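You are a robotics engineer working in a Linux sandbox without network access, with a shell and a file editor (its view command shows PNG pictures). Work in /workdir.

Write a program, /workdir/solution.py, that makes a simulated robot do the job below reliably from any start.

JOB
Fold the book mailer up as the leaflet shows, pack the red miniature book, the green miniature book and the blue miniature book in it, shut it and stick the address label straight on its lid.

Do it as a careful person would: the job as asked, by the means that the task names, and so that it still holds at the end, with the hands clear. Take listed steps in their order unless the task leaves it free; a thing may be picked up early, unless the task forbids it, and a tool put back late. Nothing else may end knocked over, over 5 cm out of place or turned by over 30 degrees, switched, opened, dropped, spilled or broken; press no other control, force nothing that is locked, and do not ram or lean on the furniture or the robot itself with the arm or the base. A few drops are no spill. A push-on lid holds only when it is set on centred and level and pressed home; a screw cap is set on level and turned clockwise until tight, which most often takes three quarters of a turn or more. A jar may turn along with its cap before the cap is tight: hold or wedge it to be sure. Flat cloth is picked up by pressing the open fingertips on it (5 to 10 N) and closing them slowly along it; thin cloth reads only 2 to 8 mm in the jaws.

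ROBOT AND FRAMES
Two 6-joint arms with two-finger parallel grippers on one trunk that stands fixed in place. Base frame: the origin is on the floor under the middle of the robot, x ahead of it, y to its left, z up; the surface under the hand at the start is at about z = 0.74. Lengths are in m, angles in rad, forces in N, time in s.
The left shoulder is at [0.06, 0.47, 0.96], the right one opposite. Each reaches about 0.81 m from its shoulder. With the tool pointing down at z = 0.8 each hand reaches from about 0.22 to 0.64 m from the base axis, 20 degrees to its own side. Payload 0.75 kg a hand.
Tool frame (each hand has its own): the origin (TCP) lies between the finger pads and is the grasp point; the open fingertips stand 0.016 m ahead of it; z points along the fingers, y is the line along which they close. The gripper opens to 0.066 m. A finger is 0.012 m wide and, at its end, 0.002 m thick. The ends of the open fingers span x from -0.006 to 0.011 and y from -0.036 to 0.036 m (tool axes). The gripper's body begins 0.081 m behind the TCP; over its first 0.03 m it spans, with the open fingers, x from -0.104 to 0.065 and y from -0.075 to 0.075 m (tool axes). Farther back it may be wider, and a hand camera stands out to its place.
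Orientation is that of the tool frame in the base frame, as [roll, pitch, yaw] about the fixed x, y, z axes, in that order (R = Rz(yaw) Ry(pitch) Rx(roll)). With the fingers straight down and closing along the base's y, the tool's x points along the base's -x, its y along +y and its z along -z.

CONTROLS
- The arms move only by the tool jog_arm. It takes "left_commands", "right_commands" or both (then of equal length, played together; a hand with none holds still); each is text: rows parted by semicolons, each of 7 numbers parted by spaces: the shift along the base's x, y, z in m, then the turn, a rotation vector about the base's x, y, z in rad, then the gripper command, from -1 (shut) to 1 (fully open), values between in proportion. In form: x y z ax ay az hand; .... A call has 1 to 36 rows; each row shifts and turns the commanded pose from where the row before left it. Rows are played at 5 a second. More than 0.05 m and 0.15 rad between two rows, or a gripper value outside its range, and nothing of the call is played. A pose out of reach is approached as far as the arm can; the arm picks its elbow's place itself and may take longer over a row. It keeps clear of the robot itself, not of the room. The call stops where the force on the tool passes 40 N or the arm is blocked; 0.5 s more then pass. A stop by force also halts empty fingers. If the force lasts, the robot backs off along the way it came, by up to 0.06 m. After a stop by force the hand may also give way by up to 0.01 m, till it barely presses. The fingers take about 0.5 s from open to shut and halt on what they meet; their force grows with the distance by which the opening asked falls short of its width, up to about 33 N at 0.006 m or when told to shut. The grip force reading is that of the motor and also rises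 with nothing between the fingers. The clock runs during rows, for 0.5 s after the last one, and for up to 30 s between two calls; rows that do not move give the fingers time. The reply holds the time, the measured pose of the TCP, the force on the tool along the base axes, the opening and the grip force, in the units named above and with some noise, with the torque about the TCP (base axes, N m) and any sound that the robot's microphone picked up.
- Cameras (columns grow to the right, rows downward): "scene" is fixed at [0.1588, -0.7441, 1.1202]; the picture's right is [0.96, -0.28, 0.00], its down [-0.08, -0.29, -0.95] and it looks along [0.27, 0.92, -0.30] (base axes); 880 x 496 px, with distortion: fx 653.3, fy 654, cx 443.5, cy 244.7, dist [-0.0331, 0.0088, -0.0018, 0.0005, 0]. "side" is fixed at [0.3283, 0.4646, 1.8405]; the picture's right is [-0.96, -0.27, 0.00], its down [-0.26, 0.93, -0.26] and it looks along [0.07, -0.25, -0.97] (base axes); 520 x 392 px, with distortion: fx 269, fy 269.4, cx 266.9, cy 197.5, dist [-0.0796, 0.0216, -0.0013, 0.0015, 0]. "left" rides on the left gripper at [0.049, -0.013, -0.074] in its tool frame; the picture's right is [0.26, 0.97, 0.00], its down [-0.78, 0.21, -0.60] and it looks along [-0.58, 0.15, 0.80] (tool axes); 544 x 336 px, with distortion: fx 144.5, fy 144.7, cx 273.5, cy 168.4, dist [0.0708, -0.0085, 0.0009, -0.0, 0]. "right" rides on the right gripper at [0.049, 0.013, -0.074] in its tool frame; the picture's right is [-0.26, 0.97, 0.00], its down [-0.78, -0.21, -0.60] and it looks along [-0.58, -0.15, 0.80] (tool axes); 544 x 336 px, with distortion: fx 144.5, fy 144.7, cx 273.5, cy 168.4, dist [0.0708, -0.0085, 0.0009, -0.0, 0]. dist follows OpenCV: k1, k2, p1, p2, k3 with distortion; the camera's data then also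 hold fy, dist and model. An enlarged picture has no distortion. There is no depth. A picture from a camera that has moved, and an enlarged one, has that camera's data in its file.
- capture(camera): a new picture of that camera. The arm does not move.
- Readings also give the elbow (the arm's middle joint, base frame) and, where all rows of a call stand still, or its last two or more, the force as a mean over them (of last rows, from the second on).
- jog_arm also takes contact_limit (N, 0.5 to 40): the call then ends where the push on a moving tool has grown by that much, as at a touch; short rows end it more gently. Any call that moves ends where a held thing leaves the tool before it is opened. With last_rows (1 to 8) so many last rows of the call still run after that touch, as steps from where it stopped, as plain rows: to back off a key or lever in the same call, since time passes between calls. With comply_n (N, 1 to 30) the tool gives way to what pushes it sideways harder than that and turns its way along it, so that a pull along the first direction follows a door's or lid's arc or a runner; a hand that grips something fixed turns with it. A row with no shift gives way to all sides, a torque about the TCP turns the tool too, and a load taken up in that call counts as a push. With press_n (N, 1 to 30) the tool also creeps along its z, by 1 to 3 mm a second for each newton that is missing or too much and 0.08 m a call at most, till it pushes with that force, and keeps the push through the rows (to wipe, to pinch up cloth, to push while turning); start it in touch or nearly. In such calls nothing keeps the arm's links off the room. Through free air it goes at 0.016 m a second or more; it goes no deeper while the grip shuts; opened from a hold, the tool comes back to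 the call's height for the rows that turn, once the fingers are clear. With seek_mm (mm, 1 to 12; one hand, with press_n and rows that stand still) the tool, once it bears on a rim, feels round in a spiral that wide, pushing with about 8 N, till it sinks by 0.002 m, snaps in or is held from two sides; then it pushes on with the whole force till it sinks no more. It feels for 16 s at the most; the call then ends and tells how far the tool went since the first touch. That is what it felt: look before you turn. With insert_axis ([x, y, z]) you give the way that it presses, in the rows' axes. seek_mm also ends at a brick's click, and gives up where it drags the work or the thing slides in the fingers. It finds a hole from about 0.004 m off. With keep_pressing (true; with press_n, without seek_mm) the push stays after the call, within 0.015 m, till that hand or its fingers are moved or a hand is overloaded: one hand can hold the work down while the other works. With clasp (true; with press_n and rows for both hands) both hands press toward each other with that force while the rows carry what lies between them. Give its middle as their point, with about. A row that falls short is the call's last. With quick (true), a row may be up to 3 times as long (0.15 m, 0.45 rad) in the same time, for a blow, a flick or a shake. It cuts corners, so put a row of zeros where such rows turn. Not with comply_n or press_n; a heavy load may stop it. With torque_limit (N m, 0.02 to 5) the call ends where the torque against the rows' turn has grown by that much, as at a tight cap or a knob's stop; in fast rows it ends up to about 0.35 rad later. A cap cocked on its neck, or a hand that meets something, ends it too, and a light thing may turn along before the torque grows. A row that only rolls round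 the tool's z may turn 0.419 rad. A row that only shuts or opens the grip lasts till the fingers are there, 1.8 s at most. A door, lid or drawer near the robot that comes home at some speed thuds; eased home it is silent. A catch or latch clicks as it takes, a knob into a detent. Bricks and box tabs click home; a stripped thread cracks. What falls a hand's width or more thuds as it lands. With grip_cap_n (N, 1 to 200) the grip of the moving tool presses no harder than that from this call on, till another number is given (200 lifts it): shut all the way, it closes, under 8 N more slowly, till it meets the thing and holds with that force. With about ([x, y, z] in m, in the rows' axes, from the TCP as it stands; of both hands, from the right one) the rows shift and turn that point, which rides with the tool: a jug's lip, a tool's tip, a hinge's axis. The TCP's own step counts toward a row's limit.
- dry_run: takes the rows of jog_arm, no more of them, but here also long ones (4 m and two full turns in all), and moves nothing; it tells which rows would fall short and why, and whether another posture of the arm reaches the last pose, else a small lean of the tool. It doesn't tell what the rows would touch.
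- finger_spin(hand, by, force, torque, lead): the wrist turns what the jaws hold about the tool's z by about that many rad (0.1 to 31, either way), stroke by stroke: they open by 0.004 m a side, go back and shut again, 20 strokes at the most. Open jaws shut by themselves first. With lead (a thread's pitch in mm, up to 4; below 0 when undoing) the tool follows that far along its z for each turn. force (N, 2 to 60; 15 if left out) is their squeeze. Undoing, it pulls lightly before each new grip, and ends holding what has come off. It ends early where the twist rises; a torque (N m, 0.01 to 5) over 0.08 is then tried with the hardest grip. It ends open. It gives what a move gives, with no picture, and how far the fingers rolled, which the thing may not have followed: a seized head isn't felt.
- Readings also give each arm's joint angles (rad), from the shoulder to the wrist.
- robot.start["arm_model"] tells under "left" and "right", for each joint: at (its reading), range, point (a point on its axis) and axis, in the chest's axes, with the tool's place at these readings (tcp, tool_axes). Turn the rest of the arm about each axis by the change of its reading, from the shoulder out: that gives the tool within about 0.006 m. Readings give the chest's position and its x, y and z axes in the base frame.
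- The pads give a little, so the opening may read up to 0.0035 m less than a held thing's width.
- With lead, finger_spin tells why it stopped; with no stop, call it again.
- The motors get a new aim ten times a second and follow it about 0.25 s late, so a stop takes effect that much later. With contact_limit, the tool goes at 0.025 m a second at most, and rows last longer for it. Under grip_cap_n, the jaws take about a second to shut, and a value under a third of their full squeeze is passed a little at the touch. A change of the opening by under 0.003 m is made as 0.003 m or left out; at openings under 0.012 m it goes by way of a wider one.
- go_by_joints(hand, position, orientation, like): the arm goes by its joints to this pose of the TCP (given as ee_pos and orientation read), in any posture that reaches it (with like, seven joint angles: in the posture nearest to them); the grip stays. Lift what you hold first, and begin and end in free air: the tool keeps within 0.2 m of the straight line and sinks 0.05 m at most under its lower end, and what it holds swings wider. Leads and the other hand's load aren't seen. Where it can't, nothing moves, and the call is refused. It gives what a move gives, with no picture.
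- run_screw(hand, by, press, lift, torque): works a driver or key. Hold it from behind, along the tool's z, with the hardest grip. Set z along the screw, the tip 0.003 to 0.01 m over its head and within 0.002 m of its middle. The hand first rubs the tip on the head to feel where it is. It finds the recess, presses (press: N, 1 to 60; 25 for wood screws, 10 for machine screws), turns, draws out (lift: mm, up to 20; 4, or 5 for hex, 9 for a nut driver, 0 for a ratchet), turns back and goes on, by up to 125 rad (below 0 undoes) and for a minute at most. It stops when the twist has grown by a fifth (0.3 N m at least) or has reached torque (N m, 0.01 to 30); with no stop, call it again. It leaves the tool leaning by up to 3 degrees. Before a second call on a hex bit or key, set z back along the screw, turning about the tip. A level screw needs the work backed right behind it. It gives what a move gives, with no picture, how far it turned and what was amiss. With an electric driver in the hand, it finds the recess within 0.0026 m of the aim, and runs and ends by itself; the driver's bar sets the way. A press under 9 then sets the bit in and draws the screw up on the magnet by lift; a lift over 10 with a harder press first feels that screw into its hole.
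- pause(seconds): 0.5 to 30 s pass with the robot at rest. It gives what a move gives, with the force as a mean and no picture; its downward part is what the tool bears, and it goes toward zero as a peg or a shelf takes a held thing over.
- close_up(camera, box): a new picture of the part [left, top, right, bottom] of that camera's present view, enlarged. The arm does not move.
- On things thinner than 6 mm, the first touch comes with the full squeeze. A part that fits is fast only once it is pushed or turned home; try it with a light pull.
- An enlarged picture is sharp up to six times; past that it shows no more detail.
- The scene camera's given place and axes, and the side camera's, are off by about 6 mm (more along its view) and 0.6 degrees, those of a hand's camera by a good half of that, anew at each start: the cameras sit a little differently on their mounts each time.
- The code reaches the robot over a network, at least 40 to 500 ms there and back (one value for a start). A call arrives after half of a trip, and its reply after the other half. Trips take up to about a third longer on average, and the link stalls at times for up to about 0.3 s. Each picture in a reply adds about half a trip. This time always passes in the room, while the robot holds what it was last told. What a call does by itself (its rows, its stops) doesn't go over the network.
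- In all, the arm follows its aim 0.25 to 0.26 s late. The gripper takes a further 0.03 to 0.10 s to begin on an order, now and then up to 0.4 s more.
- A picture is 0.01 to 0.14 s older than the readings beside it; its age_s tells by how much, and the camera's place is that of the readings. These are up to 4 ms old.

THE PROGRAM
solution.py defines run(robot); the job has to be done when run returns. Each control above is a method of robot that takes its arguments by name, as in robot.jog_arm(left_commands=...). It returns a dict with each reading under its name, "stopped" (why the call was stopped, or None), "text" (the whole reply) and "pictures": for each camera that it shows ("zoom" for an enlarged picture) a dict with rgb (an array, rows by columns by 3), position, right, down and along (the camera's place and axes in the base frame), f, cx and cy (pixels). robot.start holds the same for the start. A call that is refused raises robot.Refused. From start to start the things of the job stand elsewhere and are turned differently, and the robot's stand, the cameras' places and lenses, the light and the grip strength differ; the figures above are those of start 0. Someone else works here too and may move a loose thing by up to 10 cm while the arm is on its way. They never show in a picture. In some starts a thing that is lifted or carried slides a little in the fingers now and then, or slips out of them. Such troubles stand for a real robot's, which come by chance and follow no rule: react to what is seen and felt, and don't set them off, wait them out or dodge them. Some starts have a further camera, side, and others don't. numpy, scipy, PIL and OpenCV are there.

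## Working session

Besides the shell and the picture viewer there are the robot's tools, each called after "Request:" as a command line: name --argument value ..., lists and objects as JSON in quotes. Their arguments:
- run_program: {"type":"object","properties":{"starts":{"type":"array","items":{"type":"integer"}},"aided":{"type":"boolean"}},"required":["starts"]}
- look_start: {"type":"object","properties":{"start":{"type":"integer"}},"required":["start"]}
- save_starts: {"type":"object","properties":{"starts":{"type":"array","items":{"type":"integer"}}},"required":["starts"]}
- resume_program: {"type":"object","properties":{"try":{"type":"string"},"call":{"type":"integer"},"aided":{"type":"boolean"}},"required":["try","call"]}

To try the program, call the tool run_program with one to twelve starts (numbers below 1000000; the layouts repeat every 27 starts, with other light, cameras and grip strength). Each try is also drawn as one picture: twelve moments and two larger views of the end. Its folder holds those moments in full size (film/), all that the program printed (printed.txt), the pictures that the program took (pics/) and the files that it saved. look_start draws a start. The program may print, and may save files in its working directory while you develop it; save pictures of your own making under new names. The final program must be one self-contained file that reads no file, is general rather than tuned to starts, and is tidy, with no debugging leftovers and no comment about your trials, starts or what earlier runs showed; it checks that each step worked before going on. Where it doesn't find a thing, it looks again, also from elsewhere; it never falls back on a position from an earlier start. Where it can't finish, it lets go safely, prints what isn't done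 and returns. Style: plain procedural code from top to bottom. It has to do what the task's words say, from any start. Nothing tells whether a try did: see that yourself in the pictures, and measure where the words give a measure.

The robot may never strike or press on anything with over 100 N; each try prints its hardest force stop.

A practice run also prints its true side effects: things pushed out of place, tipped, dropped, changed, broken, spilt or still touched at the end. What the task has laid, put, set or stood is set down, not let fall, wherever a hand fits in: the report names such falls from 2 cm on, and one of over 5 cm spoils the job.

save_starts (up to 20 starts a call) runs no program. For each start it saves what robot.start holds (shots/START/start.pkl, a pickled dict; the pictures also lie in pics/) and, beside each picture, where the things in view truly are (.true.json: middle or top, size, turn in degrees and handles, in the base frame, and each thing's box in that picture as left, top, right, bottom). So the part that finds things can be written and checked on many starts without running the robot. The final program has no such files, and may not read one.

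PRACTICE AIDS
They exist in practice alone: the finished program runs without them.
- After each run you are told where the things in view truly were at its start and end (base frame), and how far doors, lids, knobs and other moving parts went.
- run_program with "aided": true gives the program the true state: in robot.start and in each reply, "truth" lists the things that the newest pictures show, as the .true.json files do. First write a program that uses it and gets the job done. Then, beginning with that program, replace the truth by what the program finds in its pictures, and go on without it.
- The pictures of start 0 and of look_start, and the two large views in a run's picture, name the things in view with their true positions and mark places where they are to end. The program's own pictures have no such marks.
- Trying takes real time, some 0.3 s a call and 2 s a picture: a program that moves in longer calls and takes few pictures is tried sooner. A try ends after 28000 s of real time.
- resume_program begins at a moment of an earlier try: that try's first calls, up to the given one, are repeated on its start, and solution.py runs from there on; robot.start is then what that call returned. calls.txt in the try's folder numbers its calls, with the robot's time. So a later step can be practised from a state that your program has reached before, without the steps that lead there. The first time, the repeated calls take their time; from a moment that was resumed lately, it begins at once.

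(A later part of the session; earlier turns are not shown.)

```bash
cd /workdir && cat dev/m_shut.py dev/n_label.py
```

```text
# ---------------------------------------------------------------- shutting the mailer


def on_top(name, lid, tuck, u, beyond, off=0.0):
    """A point (u, v, height) on the outside of the lid or the tuck, so many mm beyond the crease between them."""
    R, t = panel_frames({'back': 90, 'lid': lid, 'tuck': tuck})[name]
    return R @ [u, 214.3 + beyond, -2 - off] + t / MM + 1.5 * UP


def wing_path(hand):
    return flap_path(hand, 1, on_top('lid', fold('lid'), 0, 0, -50)[1], 92, 114, 54, fold(hand + ' wing'))


def wing_stances(hand):
    return pinch_stances(OTHER[hand]) + path_stances(hand, wing_path(hand))


def fold_wing(hand):
    """Fold a wing of the lid right over, so that it stays in."""
    bring(wing_stances, [hand])
    steady_front(OTHER[hand])
    pinch_flap(hand, lambda: wing_path(hand))
    expect({hand + ' wing': 102})
    park(hand, OTHER[hand])
    locate(hand + ' wing', 'lid')


def round_wing(hand, d, gap):
    return pose(hand, on_top('lid', fold('lid'), 0, 92, -42, -d), pointing(100, 42, 180), gap)


def set_wing(hand):
    """Take the wing loosely between the fingers, so that it stands square to the lid."""
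    go({hand: round_wing(hand, 85, 44)}, True)
    confirm()
    move(hand, round_wing(hand, 85, 44), round_wing(hand, 40, 44), speed=0.06)
    settle([hand])
    move(hand, *[round_wing(hand, 40, gap) for gap in (20, 5, 5, 5, 5, 20, 30, 30)], round_wing(hand, 85, 30), speed=0.08)
    expect({hand + ' wing': 90})


def on_wall(hand, height, force=0, u=98.5):
    return pose(hand, (u, -5, height), pointing(180, 43, 90), push=(0, 0, -force))


def press_wall(hand):
    """Hold the mailer down by the top of a side wall, clear of the lid."""
    go({hand: on_wall(hand, 95)}, True)
    confirm()
    for u in (98.5, 96, 101):
        move(hand, on_wall(hand, 85, u=u), on_wall(hand, 70, u=u), speed=0.06)
        settle([hand])
        press(hand, on_wall(hand, 66, 3, u), on_wall(hand, 66, 12, u), speed=0.04)
        print('   on wall', tip(hand))  # DEV
        if tip(hand)[2] > 61:
            return
        let_go(hand, 0, 30)
    raise Trouble('the finger slips off the side wall')


def round_tuck(hand, lid, tuck, gap=0, d=27):
    r = turn([np.radians(lid + tuck), 0, 0])
    along = r @ pointing(180, np.interp(lid + tuck, [0, 40], [16, 5]))[:, 2]
    return pose(hand, on_top('tuck', lid, tuck, 25, d, -2), facing(along, r @ (0, -1, 0)), gap)


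def crease_tuck(hand):
    """Take the tuck between the fingers from above and turn it over toward the robot."""
    go({hand: round_tuck(hand, fold('lid'), fold('tuck'), 36, 80)}, True)
    confirm()
    lid, tuck = fold('lid'), fold('tuck')
    move(hand, round_tuck(hand, lid, tuck, 36, 80), *[round_tuck(hand, lid, tuck, gap) for gap in (36, 15, 0, 0, 0)], speed=0.08)
    if jaws(hand) < 1.2:
        raise Trouble('the tuck is not between the fingers')
    move(hand, *[round_tuck(hand, lid + f * (-12 - lid), tuck + f * (106 - tuck)) for f in np.linspace(0.1, 1, 10)], speed=0.08)
    print('   tuck turned %.1f' % jaws(hand))  # DEV
    S['swept'].add('tuck')
    expect({'lid': 0, 'tuck': TUCK_REST})
    move(hand, *[round_tuck(hand, *x) for x in [(-8, 90), (-4, 70), (0, 53, 8), (0, 53, 30), (0, 53, 30), (0, 53, 30, 80)]], speed=0.08)
    park(hand)
    if locate('lid') > 10 * MM:
        raise Trouble('the mailer has slid away')


def tipped(lean):
    """Tool axes that close from front to back, with the fingers leaning so many degrees toward the lid's hinge."""
    return facing(turn([np.radians(lean), 0, 0]) @ pointing(180, 14 - 0.4 * lean)[:, 2], (0, -1, 0))


def over_lid(hand, lid, gap, back, lean=0.0, force=0, off=0):
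    """The pose with the far finger on the lid, so far back from the tuck's crease."""
    return pose(hand, on_top('lid', lid, 0, 20, -back, off), tipped(lean), gap, -1, (0, 0, -force))


def lid_pinched(hand, lid, tuck=123):
    """The pose that pinches lid and tuck together at their crease, so that the tuck points in behind the front wall."""
    lean = np.interp(lid, [20, 62], [0, 26])
    slope = np.radians(lid - lean)
    corner = np.radians(180 - tuck) - slope
    d = np.interp(lid, [10, 54, 70], [30, 27, 21])
    back = d * np.cos(corner) / np.cos(slope)
    return over_lid(hand, lid, back * np.sin(slope) + d * np.sin(corner) + 3, back, lean)


def over_tuck(hand, tuck):
    """The pose with the near finger on the tuck and the far one well behind the lid."""
    point, axes = on_top('tuck', fold('lid'), tuck, 20, 32), tipped(0)
    return pose(hand, point, axes, (point - on_top('lid', fold('lid'), 0, 20, -25)) @ axes[:, 1] + 13, 1)


def press_lid(hand):
    """Press the lid's front edge down."""
    move(hand, over_lid(hand, 78, 66, 30, 6, 2), over_lid(hand, 90, 66, 28, 6, 3), speed=0.04)
    press(hand, *[over_lid(hand, 90, 66, 28, 6, 14)] * 2)
    print('   lid pressed', tip(hand, -1))  # DEV
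    S['pressed']['lid'] += 1
    expect({'lid': 90, 'tuck': 90})


def shut_lid(hand):
    """Fold the tuck down, lead it in behind the front wall and press the lid home."""
    go({hand: drawn_back(over_tuck(hand, 25), 15)}, True)
    confirm('lid')
    move(hand, drawn_back(over_tuck(hand, 25), 15), *[over_tuck(hand, tuck) for tuck in range(25, 120, 15)], speed=0.04)
    corner = lid_pinched(hand, 10 + 0.5 * fold('lid'))
    move(hand, *[corner] * 2, speed=0.03)
    ahead = creep(hand, [corner] * 3)
    print('   corner', tip(hand) - tip_of(hand, corner), ahead / MM)  # DEV
    if lag(hand, corner) @ corner[1][:, 2] > 7 * MM:
        raise Trouble('the fingers do not get round the tuck')
    ahead = creep(hand, [lid_pinched(hand, lid) for lid in (20, 30, 38, 45, 50, 55, 60, 66, 72)], ahead)
    print('   led in', tip(hand) - tip_of(hand, lid_pinched(hand, 72)), ahead / MM)  # DEV
    opening = [over_lid(hand, *x) for x in [(73, 37, 33, 21, 2), (75, 44, 33, 13, 2), (76, 44, 33, 12, 2), (77, 54, 32, 8, 2)]]
    press(hand, *[(p + ahead * part, *rest) for (p, *rest), part in zip(opening, (0.8, 0.5, 0.3, 0))], spin=0.25)
    press_lid(hand)


def lid_stances(hand):
    holder = OTHER[hand]
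    return label_stances('right') + [(each, round_wing(each, d, 44)) for each in HANDS for d in (40, 85)] + [
        (holder, on_wall(holder, 66)), (holder, on_wall(holder, 95))] + [
        (hand, round_tuck(hand, *x)) for x in [(0, 0, 36, 80), (-6, 53), (-12, 106), (0, 53, 30, 80)]] + [(hand, target) for target in (
            drawn_back(over_tuck(hand, 25), 15), lid_pinched(hand, 50), lid_pinched(hand, 75), over_lid(hand, 90, 66, 28, 6))]


def close_lid():
    """Square the wings, fold the tuck and shut the lid, while one hand holds the mailer down."""
    hand = bring(lid_stances, HANDS)
    holder = OTHER[hand]
    park(*HANDS)
    set_wing(holder)
    press_wall(holder)
    if 'tuck' not in S['swept']:
        crease_tuck(hand)
    set_wing(hand)
    S['pressed']['lid'] = 0
    shut_lid(hand)
    let_go(holder, 0, 50)
    unload(hand, rise=50)
    park(*HANDS)
    locate('lid')


def under_tuck(hand, lid, u=74):
    return pose(hand, on_top('tuck', lid, fold('tuck'), u, 20, -8) - 9 * UP, UNDER, 66, LOWER)


def open_stances(hand):
    return [(OTHER[hand], on_wall(OTHER[hand], height)) for height in (66, 95)] + [
        (hand, under_tuck(hand, *x)) for x in [(fold('lid') + 4, 115), (fold('lid'),), (-25,), (35, 115)]]


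def open_lid():
    """Lift a half-shut lid by its tuck and bend it back, so that it stands up again."""
    hand = bring(open_stances, HANDS)
    park(*HANDS)
    press_wall(OTHER[hand])
    go({hand: under_tuck(hand, fold('lid') + 4, 115)}, True)
    confirm()
    lid = fold('lid') + 4
    move(hand, under_tuck(hand, lid, 115), *[under_tuck(hand, angle) for angle in np.linspace(lid, -25, 10)], speed=0.06)
    move(hand, *[under_tuck(hand, angle) for angle in (-10, 5, 20, 30)], under_tuck(hand, 30, 115), speed=0.06)
    expect({'lid': 0})
    let_go(OTHER[hand], 0, 50)
    park(*HANDS)
    locate('lid')


def home_stances(hand):
    return [(hand, over_lid(hand, lid, 66, 30, 6)) for lid in (55, 90)]


def press_home():
    """Press a nearly shut lid once more."""
    hand = bring(home_stances, HANDS)
    park(*HANDS)
    go({hand: over_lid(hand, 55, 66, 30, 6)})
    confirm()
    press_lid(hand)
    unload(hand, rise=50)
    park(*HANDS)
    locate('lid')


# ---------------------------------------------------------------- the label

LABEL_VIEWS = [(0.32, -0.30, 5), (0.26, -0.24, 0), (0.38, -0.38, 10), (0.42, -0.22, 15)]
LABEL_CORNER = np.array([21.0, -35.5])
LABEL_AT = np.array([8.0, 0.0])
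LABEL_DROOP = 3.3
LABEL_TWIST = 1.5
LID_TOP = TABLE + 65 * MM


def see_label(pic, middle, reach):
    """Look for the label on its feeder and note where they are; False if it is not seen."""
    place = find_rectangle([pic], 'white', LABEL, level(TABLE + FEEDER_HEIGHT), middle, reach)
    if place is not None:
        body = place + np.r_[about_z(place[2])[:2, 1] * 43 * MM, 0]
        S['things'].update(label=dict(place=place, size=np.r_[LABEL * MM, FEEDER_HEIGHT]),
                           feeder=dict(place=body, size=np.array([0.12, 0.118, FEEDER_HEIGHT])))
    return place is not None


def find_label():
    for x, y, lean in LABEL_VIEWS:
        go({'right': (np.array([x, y, 1.0]), pointing(0, lean), OPEN)})
        if see_label(look('right'), (0.36, -0.33), 0.2):
            return
    raise Trouble('the label was not found')


def label_grip(place):
    """The fingertips' place on the label's free corner, the tool's axes, and its heading relative to the label."""
    corner = np.r_[place[:2], TABLE + FEEDER_HEIGHT] + about_z(place[2]) @ np.r_[LABEL_CORNER, 0] * MM
    ways = [(1.5 * abs(heading - 176) + abs(pitch - 12), heading, pitch) for heading in range(152, 197, 3) for pitch in range(6, 37, 3)]
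    for _, heading, pitch in sorted(ways):
        R = pointing(np.degrees(place[2]) + heading, 90 - pitch, 90)
        if all(comfortable('right', corner - R @ TIP + shift, R) for shift in (0 * UP, -45 * MM * R[:, 2], 60 * MM * UP)):
            return corner, R, heading
    raise Trouble('the label is out of reach')


def take_label():
    """Peel the label off its feeder by the free corner; returns the tool's heading relative to it."""
    def at(back=0, up=0, gap=24):
        return corner - back * MM * R[:, 2] + up * MM * UP - R @ TIP, R, gap * MM, FREE

    if 'label' not in S['things']:
        find_label()
    place = S['things']['label']['place']
    go({'right': (np.r_[place[:2] - [0.02, 0], TABLE + 0.16], pointing(0, 0), OPEN)})
    if not see_label(look('right'), place[:2], 0.13):
        find_label()
    corner, R, heading = label_grip(S['things']['label']['place'])
    print('   label grip', heading, R[2, 2].round(2))  # DEV
    go({'right': at(45)}, True)
    move('right', at(), speed=0.04)
    settle(['right'])
    S['held']['right'] = at(gap=0)
    move('right', at(gap=8), *[at(gap=0)] * 3, at(0, 30, 0), speed=0.03)
    move('right', at(0, 60, 0), speed=0.08)
    del S['things']['label']
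    return heading


def with_label(grip, height, gap=0, out=0):
    """The pose that holds the label over its place, or so far aside; the grip is a heading and a point on the label."""
    axes = pointing(grip[0], 76, 90)
    return pose('right', (*LABEL_AT + grip[1] + (out - 3, 1), height), axes, gap, lower_finger(axes))


def on_label(u, v, height, force=0):
    return pose('left', (-u, v, height), pointing(150, 28, 60), push=(0, 0, -force))


def dab(u, v, height, gap, force=0):
    return pose('left', (-u, v, height), pointing(90, 14, 180), gap, push=(0, 0, -force))


def label_stances(hand):
    return [(hand, with_label((176, LABEL_CORNER), *x)) for x in [(125,), (84,), (84, 12, 45)]] + [('left', target) for target in (
        on_label(-40, 30, 120), on_label(3, 32, 65), dab(10, 35, 90, 40), dab(10, -33, 64, 40), dab(-10, 0, 150, 66))]


def label_over_lid(surface):
    """Look down for the label on a surface over the lid: its u and v in mm and its turn in degrees, or None."""
    yaws = S['box'][2] + np.radians(np.arange(-40, 41, 4))
    place = find_rectangle([look('left')], 'white', LABEL, surface, S['box'][:2], 0.05, yaws)
    print('   label seen', None if place is None else np.r_[across_mailer(place), np.degrees(place[2] - S['box'][2])])  # DEV
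    snap('left')  # DEV
    return None if place is None else (across_mailer(place), np.degrees(place[2] - S['box'][2]))


def true_grip(grip):
    """Look how the label really sits in the fingers; returns that grip."""
    p, R = true_pose('right', S['q']['right'])
    corner, ahead = p + R @ TIP, unit(R[:, 2] * [1, 1, 0])
    tilt = turn(cross(ahead, R[:, 2]))

    def hanging(xy):
        along = (xy - corner[:2]) @ box_frame()[1][:2, 1]
        return corner + np.concatenate([xy - corner[:2], -LABEL_DROOP * along[..., None] ** 2], -1) @ tilt.T

    seen = label_over_lid(hanging)
    if seen is None:
        raise Trouble('the label is not in the hand')
    middle, skew = seen
    return grip[0] - skew + LABEL_TWIST, (across_mailer(corner) - middle) @ about_z(np.radians(skew))[:2, :2]


def lay_label():
    """Lay the label on the lid, and hold its far end down while the fingers let go of it."""
    grip = take_label(), LABEL_CORNER
    S['load']['right'] = np.array([[-40, 0, 35, 45]]) * MM
    go({'right': with_label(grip, 125)})
    S['load']['right'] = NO_LOAD
    go({'left': dab(-10, 0, 160, 66)})
    confirm()
    move('right', with_label(grip, 105))
    settle(['right'])
    grip = true_grip(grip)
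    print('   label held', grip)  # DEV
    go({'left': on_label(-40, 30, 120)})
    move('right', with_label(grip, 105))
    settle(['right'])
    move('right', with_label(grip, 84), speed=0.02)
    move('left', on_label(3, 32, 80), on_label(3, 32, 66), speed=0.05)
    del S['held']['right']
    press('left', on_label(3, 32, 65, 8), speed=0.05)
    move('right', *[with_label(grip, 84, 12)] * 3, with_label(grip, 84, 12, 40), speed=0.02)
    unload('left', rise=40)


def label_on_lid():
    park('right')
    go({'left': dab(10, 0, 135, 66)})
    locate(untouched=True)
    return label_over_lid(level(LID_TOP))


def stick_label():
    """Lay the label on the lid, unless it lies there already, and press it on all over."""
    bring(label_stances, ['right'])
    if 'label' in S['things'] or not label_on_lid():
        park('left')
        lay_label()
    seen = label_on_lid()
    if seen is None:
        raise Trouble('the label is not on the lid')
    middle, skew = seen
    spots = [middle + about_z(np.radians(skew))[:2, 1] * v for v in np.linspace(35, -33, 6)]
    for gap in (38, 0):
        move('left', dab(*spots[0], 85, gap), speed=0.1)
        press('left', *[dab(*spot, height, gap, force) for spot in spots
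                        for height, force in [(72, 0), (64, 0), (64, 10), (64, 10), (64, 0), (72, 0)]], speed=0.06)
        unload('left')
    seen = label_on_lid()
    if seen is None:
        raise Trouble('the label has not stayed on the lid')
    if abs(seen[1]) > 6:
        print('the label is stuck on %.0f degrees askew' % abs(seen[1]))
    S['labelled'] = True
    park(*HANDS)
    locate('lid')
```

```bash
cd /workdir && grep -h -E "crease_back m" runs/10[0-2]_start*/out.txt runs/09[4-9]_start*/out.txt | cut -c1-170; sed -n 1,30p runs/102_start63/out.txt | cut -c1-200
```

```text
    ~ 157 raise_front/crease_back m[-2,-10,2] n518 s0.74 B82 F82 LW-15 LBE-28 RBE-30 | e[0,0,0] 
    ~ 158 raise_front/crease_back m[2,-13,-3] n466 s0.73 B80 F82 RW-13 LBE-29 RBE-26 | e[0,0,0] 
    ~ 147 raise_front/crease_back m[3,-9,-3] n465 s0.74 B82 F84 RW-13 LBE-18 RBE-18 | e[1,0,0] 
    ~ 147 raise_front/crease_back m[2,-10,-2] n482 s0.68 B81 F82 RW-13 LBE-28 RBE-21 | e[0,-1,0] 
    ~ 155 raise_front/crease_back m[-2,-9,2] n534 s0.73 B84 F81 LW-17 LBE-25 RBE-29 | e[0,0,0] 
    ~ 221 raise_front/crease_back m[-2,-22,5] n431 s0.75 B74 F95 LW-13 LBE-13 RBE-11 | e[0,0,0] 
    ~ 159 raise_front/crease_back m[-2,-15,4] n492 s0.73 B77 F82 LW-10 LBE-25 RBE-23 | e[0,0,0] 
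    ~ 160 raise_front/crease_back m[-2,-14,3] n512 s0.74 B81 F81 LW-14 LBE-26 RBE-26 | e[0,0,0] 
    ~ 162 raise_front/crease_back m[-3,-13,3] n518 s0.76 B79 F71 LW-15 LBE-31 RBE-36 | e[0,-1,0] LFE=-16(-24)
    ~ 174 raise_front/crease_back m[-2,-15,4] n511 s0.77 B78 F81 LW-13 LBE-24 RBE-30 | e[0,0,0] 
    ~ 158 raise_front/crease_back m[-4,-30,8] n430 s0.79 B52 F94 LW3 LBE-2 RBE-2 | e[-1,0,0] 
    ~ 201 crease_back m[1,-6,-1] n518 s0.70 B88 F82 RW-14 LBE-28 RBE-26 | e[0,-1,0] 
    ~ 150 raise_front/crease_back m[3,-11,-3] n592 s0.78 B82 F83 RW-11 LBE-28 RBE-25 | e[0,-1,0] 
    ~ 161 raise_front/crease_back m[-1,-11,3] n546 s0.78 B81 F81 LW-18 LBE-28 RBE-28 | e[0,0,0] 
    ~ 157 raise_front/crease_back m[-2,-10,2] n599 s0.83 B81 F82 LW-15 LBE-27 RBE-25 | e[0,0,0] 
    ~ 195 raise_front/crease_back m[-4,-14,4] n344 s0.63 B79 F83 LW-20 LBE-20 RBE-21 | e[-1,0,0] 
    ~ 158 raise_front/crease_back m[2,-8,-2] n579 s0.79 B82 F82 RW-14 LBE-29 RBE-24 | e[0,0,0] 
    ~ 168 raise_front/crease_back m[3,-13,-3] n479 s0.72 B81 F84 RW-10 LBE-25 RBE-19 | e[0,0,0] RW=-16(+6)
    ~ 154 raise_front/crease_back m[-2,-8,2] n574 s0.76 B84 F83 LW-12 LBE-33 RBE-31 | e[0,0,0] 
[228, 213, 215, 290, 213, 154, 198, 190, 204, 134, 177, 201, 214, 243] [0.5 1.9 1.  0.5 0.6 1.7 0.7 0.4 0.7 1.2 0.7 1.  0.7 1.2]
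>> raise the back wall [33, 44s] 343,76,-122 
   plan back_stances left 17 [ 360.   60. -100.]
    ~ 40 raise_back/bring/slide/c m[0,0,0] n90 s0.70  | e[0,0,0] 
    ~ 46 raise_back/bring m[-6,-2,-3] n172 s0.92 tilt0 | e[0,0,0] 
   plan back_stances left 12 None
    ~ 53 raise_back/lift_wing/c m[1,1,0] n109 s0.91  | e[1,1,0] 
    ~ 58 raise_back/lift_wing m[0,1,0] n122 s0.98  | e[1,2,0] 
    ~ 64 raise_back/lift_wing m[0,0,0] n111 s0.97 LW7 | e[1,2,0] 
    ~ 74 raise_back/c m[-1,0,0] n209 s0.96  | e[1,1,0] 
    ~ 83 raise_back m[2,4,-5] n577 s0.92 B1 tilt0 | e[0,0,0] 
>> raise the back wall #2 [83, 119s] 363,62,-108 LW6
   plan back_stances left 17 [ 360.   60. -100.]
    ~ 90 raise_back/bring/slide/c m[0,0,0] n144 s0.94  | e[-1,0,0] 
    ~ 96 raise_back/bring m[-6,2,-2] n199 s0.97 tilt0 | e[0,0,0] 
   plan back_stances left 12 None
    ~ 103 raise_back/lift_wing/c m[1,1,0] n124 s0.98  | e[0,1,0] 
    ~ 108 raise_back/lift_wing m[0,1,0] n114 s0.97  | e[1,2,0] 
    ~ 113 raise_back/lift_wing m[0,1,0] n104 s0.96 LW12 | e[1,2,0] 
    ~ 123 raise_back/c m[0,-1,0] n201 s0.94  | e[1,1,0] 
    ~ 132 raise_back m[-1,-1,0] n500 s0.93 B34 tilt0 | e[0,0,0] 
>> raise the front wall [132, 188s] 365,67,-102 B34 LW13
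   plan front_stances right 19 [440.  60. -75.]
    ~ 139 aise_front/bring/slide/c m[-1,0,0] n189 s0.94  | e[-1,0,0] 
    ~ 145 raise_front/bring m[-11,-3,-4] n203 s0.91 tilt0 | e[-1,1,0] 
   plan front_stances right 19 [440.  60. -75.]
    ~ 152 aise_front/bring/slide/c m[0,0,0] n190 s0.93  | e[0,1,0] 
    ~ 158 raise_front/bring m[-4,4,-1] n208 s0.90 tilt0 | e[-1,0,0] 
   plan front_stances right 14 None
    ~ 165 raise_front/c m[0,0,0] n192 s0.76 tilt1 | e[-1,0,0] 
```

```bash
cd /workdir && cat dev/d_way.py dev/h_things.py
```

```text
# ---------------------------------------------------------------- ways through free air

FINGER_BALLS = np.array([(3.5, 1.5, 13, 5), (3.5, 5, 2, 9), (2, 10, -14, 15), (0, 14, -38, 23), (0, 14, -62, 24)]) * MM
HAND_BALLS = np.array([(0, y, -86, 25) for y in (-58, -29, 0, 29, 58)] + [(x, y, -94, 11) for x in (-25, 25) for y in (-69, 69)] + [
    (54, 0, -80, 27), (-55, 0, -115, 33), (-88, 0, -115, 33), (0, 0, -130, 50), (0, 0, -190, 38)]) * MM
ROBOT_STAND = dict(place=np.array([-0.13, 0.0, 0.0]), size=np.array([0.6, 1.6, 0.09]))


def tool_balls(gap):
    """The fingers and the gripper's body as balls in the tool's axes: x, y, z, radius."""
    finger = FINGER_BALLS + [0, gap / 2, 0, 0]
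    return np.r_[finger, finger * [1, -1, 1, 1], HAND_BALLS]


def balls(hand, q, gap):
    """The hand with what it holds and the forearm as balls: middles and radii."""
    p, R = true_pose(hand, q)
    joints = chain(hand, q)[2]
    local = np.r_[tool_balls(gap), S['load'][hand]]
    forearm = joints[2] + np.linspace(0, 0.85, 7)[:, None] * (joints[4] - joints[2])
    return np.r_[p + local[:, :3] @ R.T, forearm], np.r_[local[:, 3], [0.032] * 7]


def to_thing(points, thing):
    """Distances of points from an upright box that stands on the table."""
    x, y, yaw = thing['place']
    d = np.abs((points - [x, y, TABLE]) @ about_z(yaw)) - thing['size'] * [0.5, 0.5, 1]
    return np.linalg.norm(np.maximum(d, 0), axis=-1) + np.minimum(d.max(-1), 0)


def clearances(hand, rows):
    """For each row, how far the arm is from the mailer, the other arm, the table and what stands there."""
    middles, radii = map(np.array, zip(*[balls(hand, q, gap) for q, gap, _ in rows]))
    other, sizes = balls(OTHER[hand], S['aim'].get(OTHER[hand], S['q'][OTHER[hand]]), S['grip'][OTHER[hand]])
    o, B = box_frame()
    card = card_points(S['folds']) @ B.T + o
    gaps = [cKDTree(card).query(middles)[0] - 3 * MM, middles[..., 2] - TABLE, to_thing(middles, ROBOT_STAND) - 10 * MM,
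            (np.linalg.norm(middles[..., None, :] - other, axis=-1) - sizes).min(-1) - 5 * MM]
    return (np.min(gaps + [to_thing(middles, thing) for thing in S['things'].values()], 0) - radii).min(1)


def route(hand, p, R, gap=None):
    """Rows to a tool pose: straight if that is clear, else by way of places higher up or farther out."""
    gap = S['grip'][hand] if gap is None else gap
    q0, q1 = S['aim'][hand], posture(hand, p, R)
    ends = clearances(hand, [(q0, S['grip'][hand], FREE), (q1, gap, FREE)])

    def asides(q):
        P, Q = true_pose(hand, q)
        out = np.array([0, -SIDE[hand], 0.3])
        ways = [(0.0, q)]
        for shift in (0.04 * UP, -0.05 * Q[:, 2], 0.09 * UP, 0.1 * out, 0.15 * UP, 0.1 * out + 0.1 * UP, 0.2 * out,
                      0.18 * out + 0.14 * UP, 0.08 * UP - [0.08, 0, 0]):
            ways.append((np.linalg.norm(shift), true_solve(hand, P + shift, Q, q)))
        return [(length, aside) for length, aside in ways if aside is not None and aside[4] > 0.05]

    def margin(rows, first, last):
        """The least room to spare, where less is asked close to the ends of the way."""
        places = np.array([chain(hand, q)[0] for q, _, _ in rows])
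        asked = [15 * MM + 0 * places[:, 0]]
        for q, room, counts in ((q0, ends[0], first), (q1, ends[1], last)):
            asked += [room - 3 * MM + 0.15 * np.linalg.norm(places - chain(hand, q)[0], axis=1)] * counts
        return (clearances(hand, rows) - np.min(asked, 0)).min()

    best = (-np.inf, None)
    for _, a, b in sorted(((da + db, a, b) for da, a in asides(q0) for db, b in asides(q1)), key=lambda way: way[0]):
        stops = [q0] + [a] * (a is not q0) + [b] * (b is not q1) + [q1]
        rows = [row for start, end in zip(stops, stops[1:]) for row in swing(hand, start, end, gap)]
        room = margin(rows, 1, 1)
        if room > best[0] + 1 * MM:
            best = (room, rows)
        if room >= 0:
            break
    if best[0] < 0:
        print('   tight route', hand, best[0] / MM, ends / MM)
    return best[1]


def go(targets, exact=False):
    """Move the hands one after the other through free air to (place, axes[, opening])."""
    for hand, target in targets.items():
        recover(hand)
        stopped = play({hand: route(hand, *target[:3])})
        if stopped:
            raise Trouble(stopped)
    if exact:
        settle(list(targets))


def move(hand, *poses, **pace):
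    """Lead a hand in straight lines through poses."""
    stopped = play({hand: glide(hand, poses, **pace)})
    if stopped:
        raise Trouble(stopped)


def press(hand, *poses, **pace):
    """Lead a hand through poses that press on something; a stop by force only shows that it presses, and is returned."""
    return play({hand: glide(hand, poses, **pace)})


def lag(hand, target):
    return target[0] - true_pose(hand, S['q'][hand])[0]


def creep(hand, poses, ahead=FREE):
    """Lead a loaded hand through poses one by one, aiming ahead by what it lags; returns how far ahead that is at the end."""
    for target in poses:
        move(hand, (target[0] + ahead, *target[1:]), speed=0.05)
        ahead = ahead + 0.8 * lag(hand, target)
        ahead /= max(1, np.linalg.norm(ahead) / (20 * MM))
    return ahead


def jaws(hand):
    return S['reply'][hand + '_finger_gap'] / MM


def limit_grip(hand, force):
    if S['cap'][hand] != force:
        play({hand: [(S['aim'][hand], S['grip'][hand], S['push'][hand])]}, grip_cap_n=force)
        S['cap'][hand] = force


def drawn_back(target, by):
    """A pose drawn back along the fingers by so many mm."""
    return target[0] - by * MM * target[1][:, 2], target[1], target[2], FREE


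def aimed(hand):
    return (*true_pose(hand, S['aim'][hand]), S['grip'][hand], FREE)


def withdraw(hand, by):
    move(hand, drawn_back(aimed(hand), by), speed=0.12)


def unload(*hands, rise=18):
    """Take the push off the fingertips, then lift them straight up."""
    rows = {}
    for hand in hands:
        p, R, gap, _ = aimed(hand)
        p = np.r_[true_pose(hand, S['q'][hand])[0][:2], p[2]]
        rows[hand] = glide(hand, [(p + height * MM * UP, R, gap, FREE) for height in (0, 4, rise)], 0.1)
    play(rows)


def let_go(hand, gap=40, by=60):
    """Take the push off, open the fingers and draw them back."""
    p, R, grip, _ = aimed(hand)
    move(hand, (p, R, grip, FREE), *[(p, R, gap * MM, FREE)] * 3)
    S['pinch'].pop(hand, None)
    withdraw(hand, by)


# ---------------------------------------------------------------- poses on the mailer
# Steps are written for the right hand, in mm from the middle of the base, and mirrored for the left.


def own_side(hand, place=None):
    """The mailer's origin on the table and its axes, mirrored so that u points to this hand's side."""
    o, B = box_frame(place)
    return o - HALF * UP, B * [SIDE[hand], 1, 1]


def pose(hand, point, axes, gap=0.0, finger=0, push=(0, 0, 0), place=None):
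    """Tool pose with the fingertips (or one of them) at a point (u, v, height) on the hand's own side."""
    o, B = own_side(hand, place)
    R = B @ axes
    return (o + B @ np.array(point, float) * MM - R @ (TIP + [0, finger * gap * MM / 2, 0]), R * [1, SIDE[hand], 1],
            gap * MM, B @ np.array(push, float))


def tip_of(hand, target, finger=0):
    o, B = own_side(hand)
    return B.T @ (target[0] + target[1] @ (TIP + [0, SIDE[hand] * finger * target[2] / 2, 0]) - o) / MM


def tip(hand, finger=0):
    """Where the fingertips (or one of them) are: u, v and height in mm, on the hand's own side."""
    return tip_of(hand, (*true_pose(hand, S['q'][hand]), S['grip'][hand]), finger)


def lower_finger(axes):
    return -np.sign(axes[2, 1])


def swung(name, angle, point):
    """Where a point (u, v, height in mm) of the flat blank gets to as one crease folds, and the turn."""
    panel = PANELS[name]
    r, pivot = turn(panel['axis'] * np.radians(angle)), (panel['pivot'] + HALF * UP) / MM
    return pivot + r @ (np.array(point, float) - pivot), r


def facing(along, closing):
    """Tool axes with the fingers along one direction and closing as nearly as possible along another."""
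    z = unit(along)
    x = unit(cross(np.asarray(closing, float), z))
    return np.array([x, cross(z, x), z]).T


def follow(hand, path, start, end, finger=0, speed=0.05, within=1.0, stray=None):
    """Lead a fingertip along path(angle) until it has truly come to the end; False if it does not."""
    goal = tip_of(hand, path(end), finger)
    tangent = tip_of(hand, path(end + 0.5), finger) - tip_of(hand, path(end - 0.5), finger)
    aim = end
    for _ in range(5):
        move(hand, *[path(a) for a in np.linspace(start, aim, 2 + int(abs(aim - start) / 6))[1:]], speed=speed)
        miss = goal - tip(hand, finger)
        behind = miss @ tangent / (tangent @ tangent)
        if stray is not None and miss @ stray < -1:
            return False
        if behind < within:
            return True
        start, aim = aim, min(aim + 1.3 * behind, end + 35)
    return behind < 3 * within


# ---------------------------------------------------------------- finding the books and the label

BOOK = np.array([54.0, 78.0, 16.0])
LABEL = np.array([60.0, 80.0])
BOARD_HEIGHT, FEEDER_HEIGHT = 12 * MM, 75 * MM
COLOURS = ('red', 'green', 'blue')
ANY_TURN = np.radians(np.arange(-180, 0, 5))
CORNERS = np.array([(1, 1), (-1, 1), (-1, -1), (1, -1)]) / 2


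def of_colour(pic, colour):
    """For each pixel: 1 where it has a book's colour or the label's white, -1 where not, 0 where that cannot be told."""
    bright, warm, yellow = colours(pic)
    if colour == 'white':
        grey = cv2.GaussianBlur(pic['rgb'].min(2).astype('f4'), (0, 0), 0.7)
        table = np.percentile(grey[(np.abs(warm) < 0.025) & (np.abs(yellow) < 0.03) & (bright > 40)], 70)
        match = np.minimum((grey / table - 1.4) / 0.3, (0.03 - yellow) / 0.04)
    else:
        match = {'red': warm - 0.45, 'green': np.minimum(-0.17 - warm, yellow + 0.15), 'blue': -0.25 - yellow}[colour] / 0.12
    match = cv2.morphologyEx(np.clip(match, -1, 1).astype('f4'), cv2.MORPH_CLOSE, np.ones((5, 5)))
    if colour == 'white':
        return match * (arm_depth(pic) > 1)
    patches = cv2.morphologyEx(((match > 0.1) & (bright > 16)).astype('u1'), cv2.MORPH_CLOSE, np.ones((13, 13)))
    for outline in cv2.findContours(patches, cv2.RETR_EXTERNAL, cv2.CHAIN_APPROX_SIMPLE)[0]:
        cv2.fillConvexPoly(patches, cv2.convexHull(outline), 1)
    match = np.where(cv2.erode(patches, np.ones((3, 3))), np.maximum(match, 0.7), match)
    return np.where((arm_depth(pic) > 1) & (bright > 24), match, np.maximum(match, 0))


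def refine_rectangle(views, size, place, surface):
    """Fit a rectangle on a surface closely to views (picture, likeness): its place, and the share of its edge that was seen."""
    corners = CORNERS * size * MM
    edge = np.concatenate([a + np.linspace(0.08, 0.92, 16)[:, None] * (b - a) for a, b in zip(corners, np.roll(corners, -1, 0))])
    out = np.repeat([(0, 1), (-1, 0), (0, -1), (1, 0)], 16, 0)
    distance = np.linalg.norm(surface(place[:2]) - camera_pose(views[0][0])[0])
    steps = np.array([MM, MM, 0.025])

    def contrast(x, width, images):
        halo, (x, y, yaw) = 4 * MM * np.tanh(x[3] / 4), place + x[:3] * steps
        points = surface(np.stack([edge + (halo - width) * out, edge + (halo + width) * out]) @ about_z(yaw)[:2, :2].T + [x, y])
        return sum(np.subtract(*sample_at(pic, image, points)) for pic, image in images) / 2

    x = np.zeros(4)
    for width in (4 * MM, 2 * MM):
        blurred = [(pic, cv2.GaussianBlur(image, (0, 0), 0.7 * width * pic['f'] / distance)) for pic, image in views]
        x = minimize(lambda x: -contrast(x, width, blurred).mean(), x, method='Nelder-Mead',
                     options=dict(initial_simplex=x + np.eye(5, 4) * width / MM, xatol=0.05, fatol=1e-4)).x
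    return place + x[:3] * steps, np.mean(contrast(x, 5 * MM, views) > 0.4)


def find_rectangle(pics, colour, size, surface, middle, reach, yaws=ANY_TURN):
    """Place (x, y, turn) of a rectangle of a colour on a surface within reach of a point, or None."""
    views = [(pic, of_colour(pic, colour)) for pic in pics]
    place, score = find_shape(views, [CORNERS * size * MM], surface, np.subtract(middle, reach), np.add(middle, reach), 3 * MM, yaws)
    place, share = refine_rectangle(views, size, place, surface)
    return place if score > 0.6 and share > 0.4 else None
```

```bash
cd /workdir && cat dev/e_cam.py dev/f_cal.py
```

```text
# ---------------------------------------------------------------- cameras

CARD_WARMER = 0.11


def pixels(pic, c):
    """Pixels of points given in the camera's axes."""
    x = c[..., :2] / np.maximum(c[..., 2:], 1e-3)
    if 'dist' in pic:
        k1, k2, p1, p2, _ = pic['dist']
        a, b = x[..., 0], x[..., 1]
        r2 = np.minimum(a * a + b * b, 5)
        k = 1 + k1 * r2 + k2 * r2 * r2
        x = np.stack([a * k + 2 * p1 * a * b + p2 * (r2 + 2 * a * a), b * k + p1 * (r2 + 2 * b * b) + 2 * p2 * a * b], -1)
    return x * [pic['f'], pic.get('fy', pic['f'])] + [pic['cx'], pic['cy']]


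def rays(pic, xy):
    """Directions, in the camera's axes, of the rays through pixels."""
    lens = np.array([[pic['f'], 0, pic['cx']], [0, pic.get('fy', pic['f']), pic['cy']], [0, 0, 1]])
    x = cv2.undistortPoints(xy.reshape(-1, 1, 2).astype('f8'), lens, np.array(pic.get('dist', [0] * 5), float))[:, 0]
    return unit(np.c_[x, np.ones(len(x))])


def given_pose(pic):
    U, _, V = np.linalg.svd(np.array([pic['right'], pic['down'], pic['along']]).T)
    return np.array(pic['position'], float), U @ V


def camera_pose(pic, cal=None):
    """Where the camera truly was, by the calibration."""
    name = pic['camera']
    cal = S['cal'][name] if cal is None else cal
    if name not in HANDS:
        p, R = given_pose(pic)
        return p + cal[:3], turn(cal[3:]) @ R
    p, R = true_pose(name, pic['q'][name], cal)
    offset, axes = S['mount'][name]
    return p + R @ (offset + cal[12:15]), R @ turn(cal[15:18]) @ axes


def sample(image, xy, outside=0.0):
    return map_coordinates(image, [xy[..., 1], xy[..., 0]], order=1, mode='constant', cval=outside)


def sample_at(pic, image, points, outside=0.0):
    """The image's values where the points appear in it."""
    p, R = camera_pose(pic)
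    c = (points - p) @ R
    return np.where(c[..., 2] > 0.35 * np.linalg.norm(c, axis=-1), sample(image, pixels(pic, c), outside), outside)


def colours(pic, blur=0.7):
    """Brightness, and how much redder and how much less blue than the bare table each pixel is."""
    red, green, blue = cv2.split(cv2.GaussianBlur(pic['rgb'].astype('f4'), (0, 0), blur))
    warm, yellow = S['tint'].get(pic['camera'], (0, 0))
    return np.maximum(red, np.maximum(green, blue)), (red - green) / (red + green + 10) - warm, (green - blue) / (green + blue + 10) - yellow


def card_or_table(pic):
    """For each pixel: 1 for card, -1 for the table, 0 where it is too dark or too colourful to tell."""
    bright, warm, yellow = colours(pic, 1.0)
    sure = np.clip((bright - 30) / 25, 0, 1) * np.clip((0.22 - yellow) / 0.05, 0, 1) * np.clip((0.2 - np.abs(warm - 0.05)) / 0.04, 0, 1)
    return np.clip((warm - CARD_WARMER / 2) / 0.03, -1, 1) * sure


def arm_depth(pic):
    """For each pixel, the distance to the arms, where they are in view."""
    height, width = pic['rgb'].shape[:2]
    grid = np.stack(np.meshgrid(np.arange(1.5, width, 4), np.arange(1.5, height, 4)), -1)
    p, R = camera_pose(pic)
    middles, radii = [], []
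    for hand in HANDS:
        count = 2 * len(FINGER_BALLS) if hand == pic['camera'] else None
        for column, values in zip((middles, radii), balls(hand, pic['q'][hand], pic['gap'][hand])):
            column.extend(values[:count])
    c, radii = (np.array(middles) - p) @ R, np.array(radii) * 1.1
    along = rays(pic, grid) @ c.T
    depth = np.where(((c * c).sum(1) - along ** 2 < radii ** 2) & (along > 0), along, 9).min(1).reshape(grid.shape[:2])
    return cv2.resize(cv2.erode(depth.astype('f4'), np.ones((3, 3))), (width, height), interpolation=cv2.INTER_NEAREST)


def note_arms(pic, name):
    """Note in a picture which camera took it and how the arms stood."""
    pic.update(camera=name, q=dict(S['q']), gap={hand: S['reply'][hand + '_finger_gap'] for hand in HANDS})
    if name in HANDS:
        p, R = given_pose(pic)
        offset, axes = S['mount'][name]
        q = solve(name, p - R @ axes.T @ offset, R @ axes.T, S['q'][name])
        pic['q'][name] = S['q'][name] if q is None else q
    return pic


def start_cameras(start):
    """Note how the cameras are mounted, and the colour that the table has in each."""
    S.update(mount={}, tint={}, lens={})
    table = np.stack(np.meshgrid(np.arange(0.3, 0.62, 0.005), np.arange(-0.45, 0.62, 0.005), TABLE), -1)
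    for name, pic in start['pictures'].items():
        if name in HANDS:
            p, R = given_pose(pic)
            P, Q = S['read'][name]
            S['mount'][name] = (Q.T @ (p - P), Q.T @ R)
        else:
            S['cal'][name] = np.zeros(6)
        S['lens'][name] = dict(note_arms(pic, name))
        bright, warm, yellow = [sample_at(pic, image, table) for image in colours(pic, 1.5)]
        lit = bright > 50
        greener = lit & (warm <= np.percentile(warm[lit], 60))
        S['tint'][name] = np.array([np.median(warm[greener]), np.median(yellow[greener])], 'f4')


def look(name, points=None):
    """A new picture; enlarged round the points where they take up little of the camera's view."""
    if points is not None:
        lens = dict(S['lens'][name], q=S['q'])
        p, R = camera_pose(lens)
        xy = pixels(lens, (points - p) @ R)
        size = np.array(lens['rgb'].shape[1::-1])
        low, high = np.clip(xy.min(0), 0, size), np.clip(xy.max(0), 0, size)
        half = max(((high - low) / size).max(), 0.25) * size / 2
        if half[0] < 0.33 * size[0]:
            middle = np.clip((low + high) / 2, half, size - half)
            box = [int(x) for x in (*(middle - half), *(middle + half))]
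            return note_arms(S['robot'].close_up(camera=name, box=box)['pictures']['zoom'], name)
    return note_arms(S['robot'].capture(camera=name)['pictures'][name], name)


def level(z):
    """A level surface: the function that gives its points for their x and y."""
    return lambda xy: np.concatenate([xy, np.full_like(xy[..., :1], z)], -1)


def find_shape(views, outlines, surface, low, high, cell, yaws):
    """Where between two corners outlines on a surface best match views (picture, likeness): place and score."""
    radius = int(max(np.linalg.norm(outline, axis=1).max() for outline in outlines) / cell) + 6
    x, y = np.meshgrid(*[np.arange(a - radius * cell, b + (radius + 1) * cell, cell) for a, b in zip(low, high)])
    total = sum(sample_at(pic, likeness, surface(np.dstack([x, y]))) for pic, likeness in views).astype('f4')
    best = (-np.inf, None)
    for yaw in yaws:
        shape = np.zeros((2 * radius + 1,) * 2, 'u1')
        for outline in outlines:
            corners = outline @ about_z(yaw)[:2, :2].T / cell + radius
            cv2.fillPoly(shape, [np.round(corners * 16).astype('i4')], 1, shift=4)
        template = (2.0 * shape - cv2.dilate(shape, np.ones((11, 11)))) / shape.sum()
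        _, score, _, at = cv2.minMaxLoc(cv2.matchTemplate(total, template.astype('f4'), cv2.TM_CCORR))
        if score > best[0]:
            best = (score, np.array([x[0, at[0] + radius], y[at[1] + radius, 0], yaw]))
    return best[1], best[0]


def edge_profile(image, x, across, span):
    """The image's values along lines across an edge, in half-pixel steps."""
    steps = np.arange(-span, span + 0.1, 0.5)
    return sample(image, x[:, None] + steps[:, None] * across[:, None], np.nan)


def strongest(strength, span):
    """For each line of edge strengths: where the peak lies, in pixels from the middle, and its height."""
    rows, i = np.arange(len(strength)), strength[:, 1:-1].argmax(1) + 1
    a, b, c = strength[rows, i - 1], strength[rows, i], strength[rows, i + 1]
    return (i + np.clip(0.5 * (a - c) / (a - 2 * b + c - 1e-6), -1, 1)) / 2 - span, b


def outline_drop(pic, x, across, span):
    """How sharply card gives way to table along lines across an edge."""
    redness = edge_profile(pic['redness'], x, across, span + 0.5)
    card = edge_profile(pic['card'], x, across, span + 3)
    return np.nan_to_num((redness[:, :-2] - redness[:, 2:]) * (card[:, :-12] > 0.2) * (card[:, 12:] < -0.2))


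def mark_card(pic):
    red, green, blue = cv2.split(cv2.GaussianBlur(pic['rgb'].astype('f4'), (0, 0), 0.7))
    pic.update(card=card_or_table(pic), redness=red - 0.4 * (green + blue), light=np.log(red + green + blue + 40))


# ---------------------------------------------------------------- calibrating on the flat blank

ARM_SPREAD = np.r_[np.radians([0.6, 0.5, 0.6, 2.5, 2.0, 2.0]), [4 * MM] * 3, np.radians([0.25, 0.25, 0.4]),
                   [4 * MM] * 3, np.radians([0.3] * 3)]
FIXED_SPREAD = np.r_[[8 * MM] * 3, np.radians([0.6] * 3)]


def guess_blank(pics):
    """Place and turn of the flat blank, by matching its silhouette on the table."""
    views = [(pic, card_or_table(pic)) for pic in pics]
    outlines = [panel['outline'] for panel in PANELS.values()]
    return find_shape(views, outlines, level(TABLE + 2 * HALF), (0.15, -0.25), (0.55, 0.35), 5 * MM, np.radians(np.arange(-180, 180, 3)))[0]


def sight_blank(pic, reach):
    """The camera's pose over the flat blank from its outline, searched for so many degrees round."""
    o, B = box_frame()
    p, R = camera_pose(pic)
    p, R = B.T @ (p - o), B.T @ R
    points, normals = EDGE[EDGE_BEYOND < 0] + HALF * UP, EDGE_OUT[EDGE_BEYOND < 0]
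    mark_card(pic)
    pairs = np.stack([points - 8 * MM * normals, points + 8 * MM * normals])[:, ::2] - p
    grid = np.radians(np.arange(-reach, reach + 0.1, 1.5))
    swings = Rotation.from_rotvec(np.stack(np.meshgrid(grid, grid, grid), -1).reshape(-1, 3)).as_matrix()
    c = pairs[:, None] @ (swings @ R)
    values = sample(cv2.GaussianBlur(pic['card'], (0, 0), pic['f'] / 100), pixels(pic, c)) * (c[..., 2] > 0.02)
    R = swings[(values[0] - values[1]).sum(1).argmax()] @ R
    moved = np.zeros(6)
    prior = np.diag([1 / 0.01 ** 2] * 3 + [1 / 0.03 ** 2] * 3)
    for span in (12, 10, 8, 7, 5, 4, 3, 3):
        c = (points - p) @ R
        x = pixels(pic, c)
        across = unit(pixels(pic, c + cross(normals, UP) @ R * MM) - x + 1e-9)[:, ::-1] * [-1, 1]
        across *= np.sign(((pixels(pic, c + normals @ R * MM) - x) * across).sum(1))[:, None]
        miss, drop = strongest(outline_drop(pic, x, across, span), span)
        good = (drop > 3) & (c[:, 2] > 0.02) & (c[:, 2] > 0.4 * np.linalg.norm(c, axis=1))
        J = np.stack([((pixels(pic, (points - p - e[:3]) @ (turn(e[3:]) @ R)) - x) * across).sum(1) / 1e-5
                      for e in np.eye(6) * 1e-5], 1)
        step = np.zeros(6)
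        for scale in (1, 0.7, 0.5, 0.35, 0.25, 0.2, 0.2):
            w = good / (1 + ((miss - J @ step) / (span * scale)) ** 2) ** 2
            step = np.linalg.solve((J.T * w) @ J + prior * span / 3, (J.T * w) @ miss - prior @ moved * span / 3)
        moved += step
        p, R = p + step[:3], turn(step[3:]) @ R
    return dict(pic=pic, p=p, R=R, info=(J.T * w) @ J, used=int((w > 0.3).sum()))


def calibrate(sights):
    """Adjust the arms', the cameras' and the blank's places to all sights; returns each sight's misfit."""
    names = list(S['cal'])
    spread = np.concatenate([ARM_SPREAD if n in HANDS else FIXED_SPREAD for n in names])
    cuts = np.cumsum([len(S['cal'][n]) for n in names])[:-1]
    floor = np.diag([0.4 * MM] * 3 + [np.radians(0.08)] * 3) ** 2
    weights = [np.linalg.cholesky(np.linalg.inv(np.linalg.inv(s['info'] + np.eye(6)) + floor)).T for s in sights]

    def misfits(x):
        cal = dict(zip(names, np.split(x[3:] * spread, cuts)))
        o, B = box_frame(x[:3] * 0.01)
        out = []
        for sight, weight in zip(sights, weights):
            p, R = camera_pose(sight['pic'], cal[sight['pic']['camera']])
            out.append(weight @ np.r_[sight['p'] - B.T @ (p - o), turn_of(sight['R'] @ R.T @ B)])
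        return np.array(out)

    def residuals(x):
        m = misfits(x)
        size = np.linalg.norm(m, axis=1, keepdims=True) + 1e-9
        return np.r_[(m * np.sqrt(np.log1p((size / 5) ** 2)) * 5 / size).ravel(), x[3:]]

    x = np.r_[S['box'] / 0.01, np.concatenate([S['cal'][n] for n in names]) / spread]
    x = least_squares(lambda x: np.r_[misfits(x).ravel(), x[3:]], x, method='lm', xtol=1e-4, max_nfev=400).x
    if np.linalg.norm(misfits(x), axis=1).max() > 5:
        x = least_squares(residuals, x, method='lm', xtol=1e-4, max_nfev=1500).x
    S['box'] = x[:3] * 0.01
    S['cal'].update(zip(names, np.split(x[3:] * spread, cuts)))
    return np.linalg.norm(misfits(x), axis=1)


def learn_tints(sights):
    """Set each camera's colour cast by the colour of the table beside the blank."""
    o, B = box_frame()
    pairs = np.stack([EDGE + out * MM * EDGE_OUT for out in (-10, 14)])[:, EDGE_BEYOND < 0] @ B.T + o
    for name in S['tint']:
        pics = [sight['pic'] for sight in sights if sight['pic']['camera'] == name]
        bright, warm, yellow = np.concatenate([[sample_at(pic, image, pairs) for image in colours(pic)] for pic in pics], -1)
        bare = (bright > 50).all(0) & (warm[0] > warm[1] + 0.04)
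        if bare.sum() > 20:
            S['tint'][name] += [np.median(warm[1, bare]), np.median(yellow[1, bare])]


def survey_pose(hand, x, y, z, azimuth, lean, roll):
    """A tool pose over the blank, given for the right hand and mirrored for the left."""
    s = SIDE[hand]
    return np.array([x, y * s + np.clip(S['box'][1], -0.04, 0.04), z]), pointing(azimuth * s, lean, roll * s), OPEN


def survey():
    """Find the flat blank and calibrate the arms and cameras on it; begin again if it is moved meanwhile."""
    pics = list(S['robot'].start['pictures'].values())
    for _ in range(4):
        S['box'] = guess_blank(pics)
        for hand in HANDS:
            jump(hand, posture(hand, *survey_pose(hand, 0.33, -0.22, 0.96, 40, 5, 0)[:2]))
        pics = [look(name) for name in S['lens']]
        S['box'] = guess_blank(pics)
        sights = [sight_blank(pic, 7.5) for pic in pics]
        calibrate(sights)
        learn_tints(sights)
        for view in [(0.30, -0.15, 0.88, 90, 30, 0), (0.42, -0.16, 0.86, 120, 25, 60), (0.44, -0.14, 0.88, 80, 5, -70),
                     (0.33, -0.12, 0.87, 0, 25, -50), (0.30, -0.16, 0.85, 50, 0, 10)]:
            go({hand: survey_pose(hand, *view) for hand in HANDS})
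            pics = [look(hand) for hand in HANDS]
            sights += [sight_blank(pic, 3) for pic in pics]
            misfit = calibrate(sights)
        S['sights'] = sights  # DEV
        print([s['used'] for s in sights], misfit.round(1))  # DEV
        if sum(s['used'] < 40 or m > 4 for s, m in zip(sights, misfit) if s['pic']['camera'] in HANDS) < 2:
            return learn_tints(sights)
        S['cal'] = {name: 0 * cal for name, cal in S['cal'].items()}
    raise Trouble('the flat mailer was not found')
```

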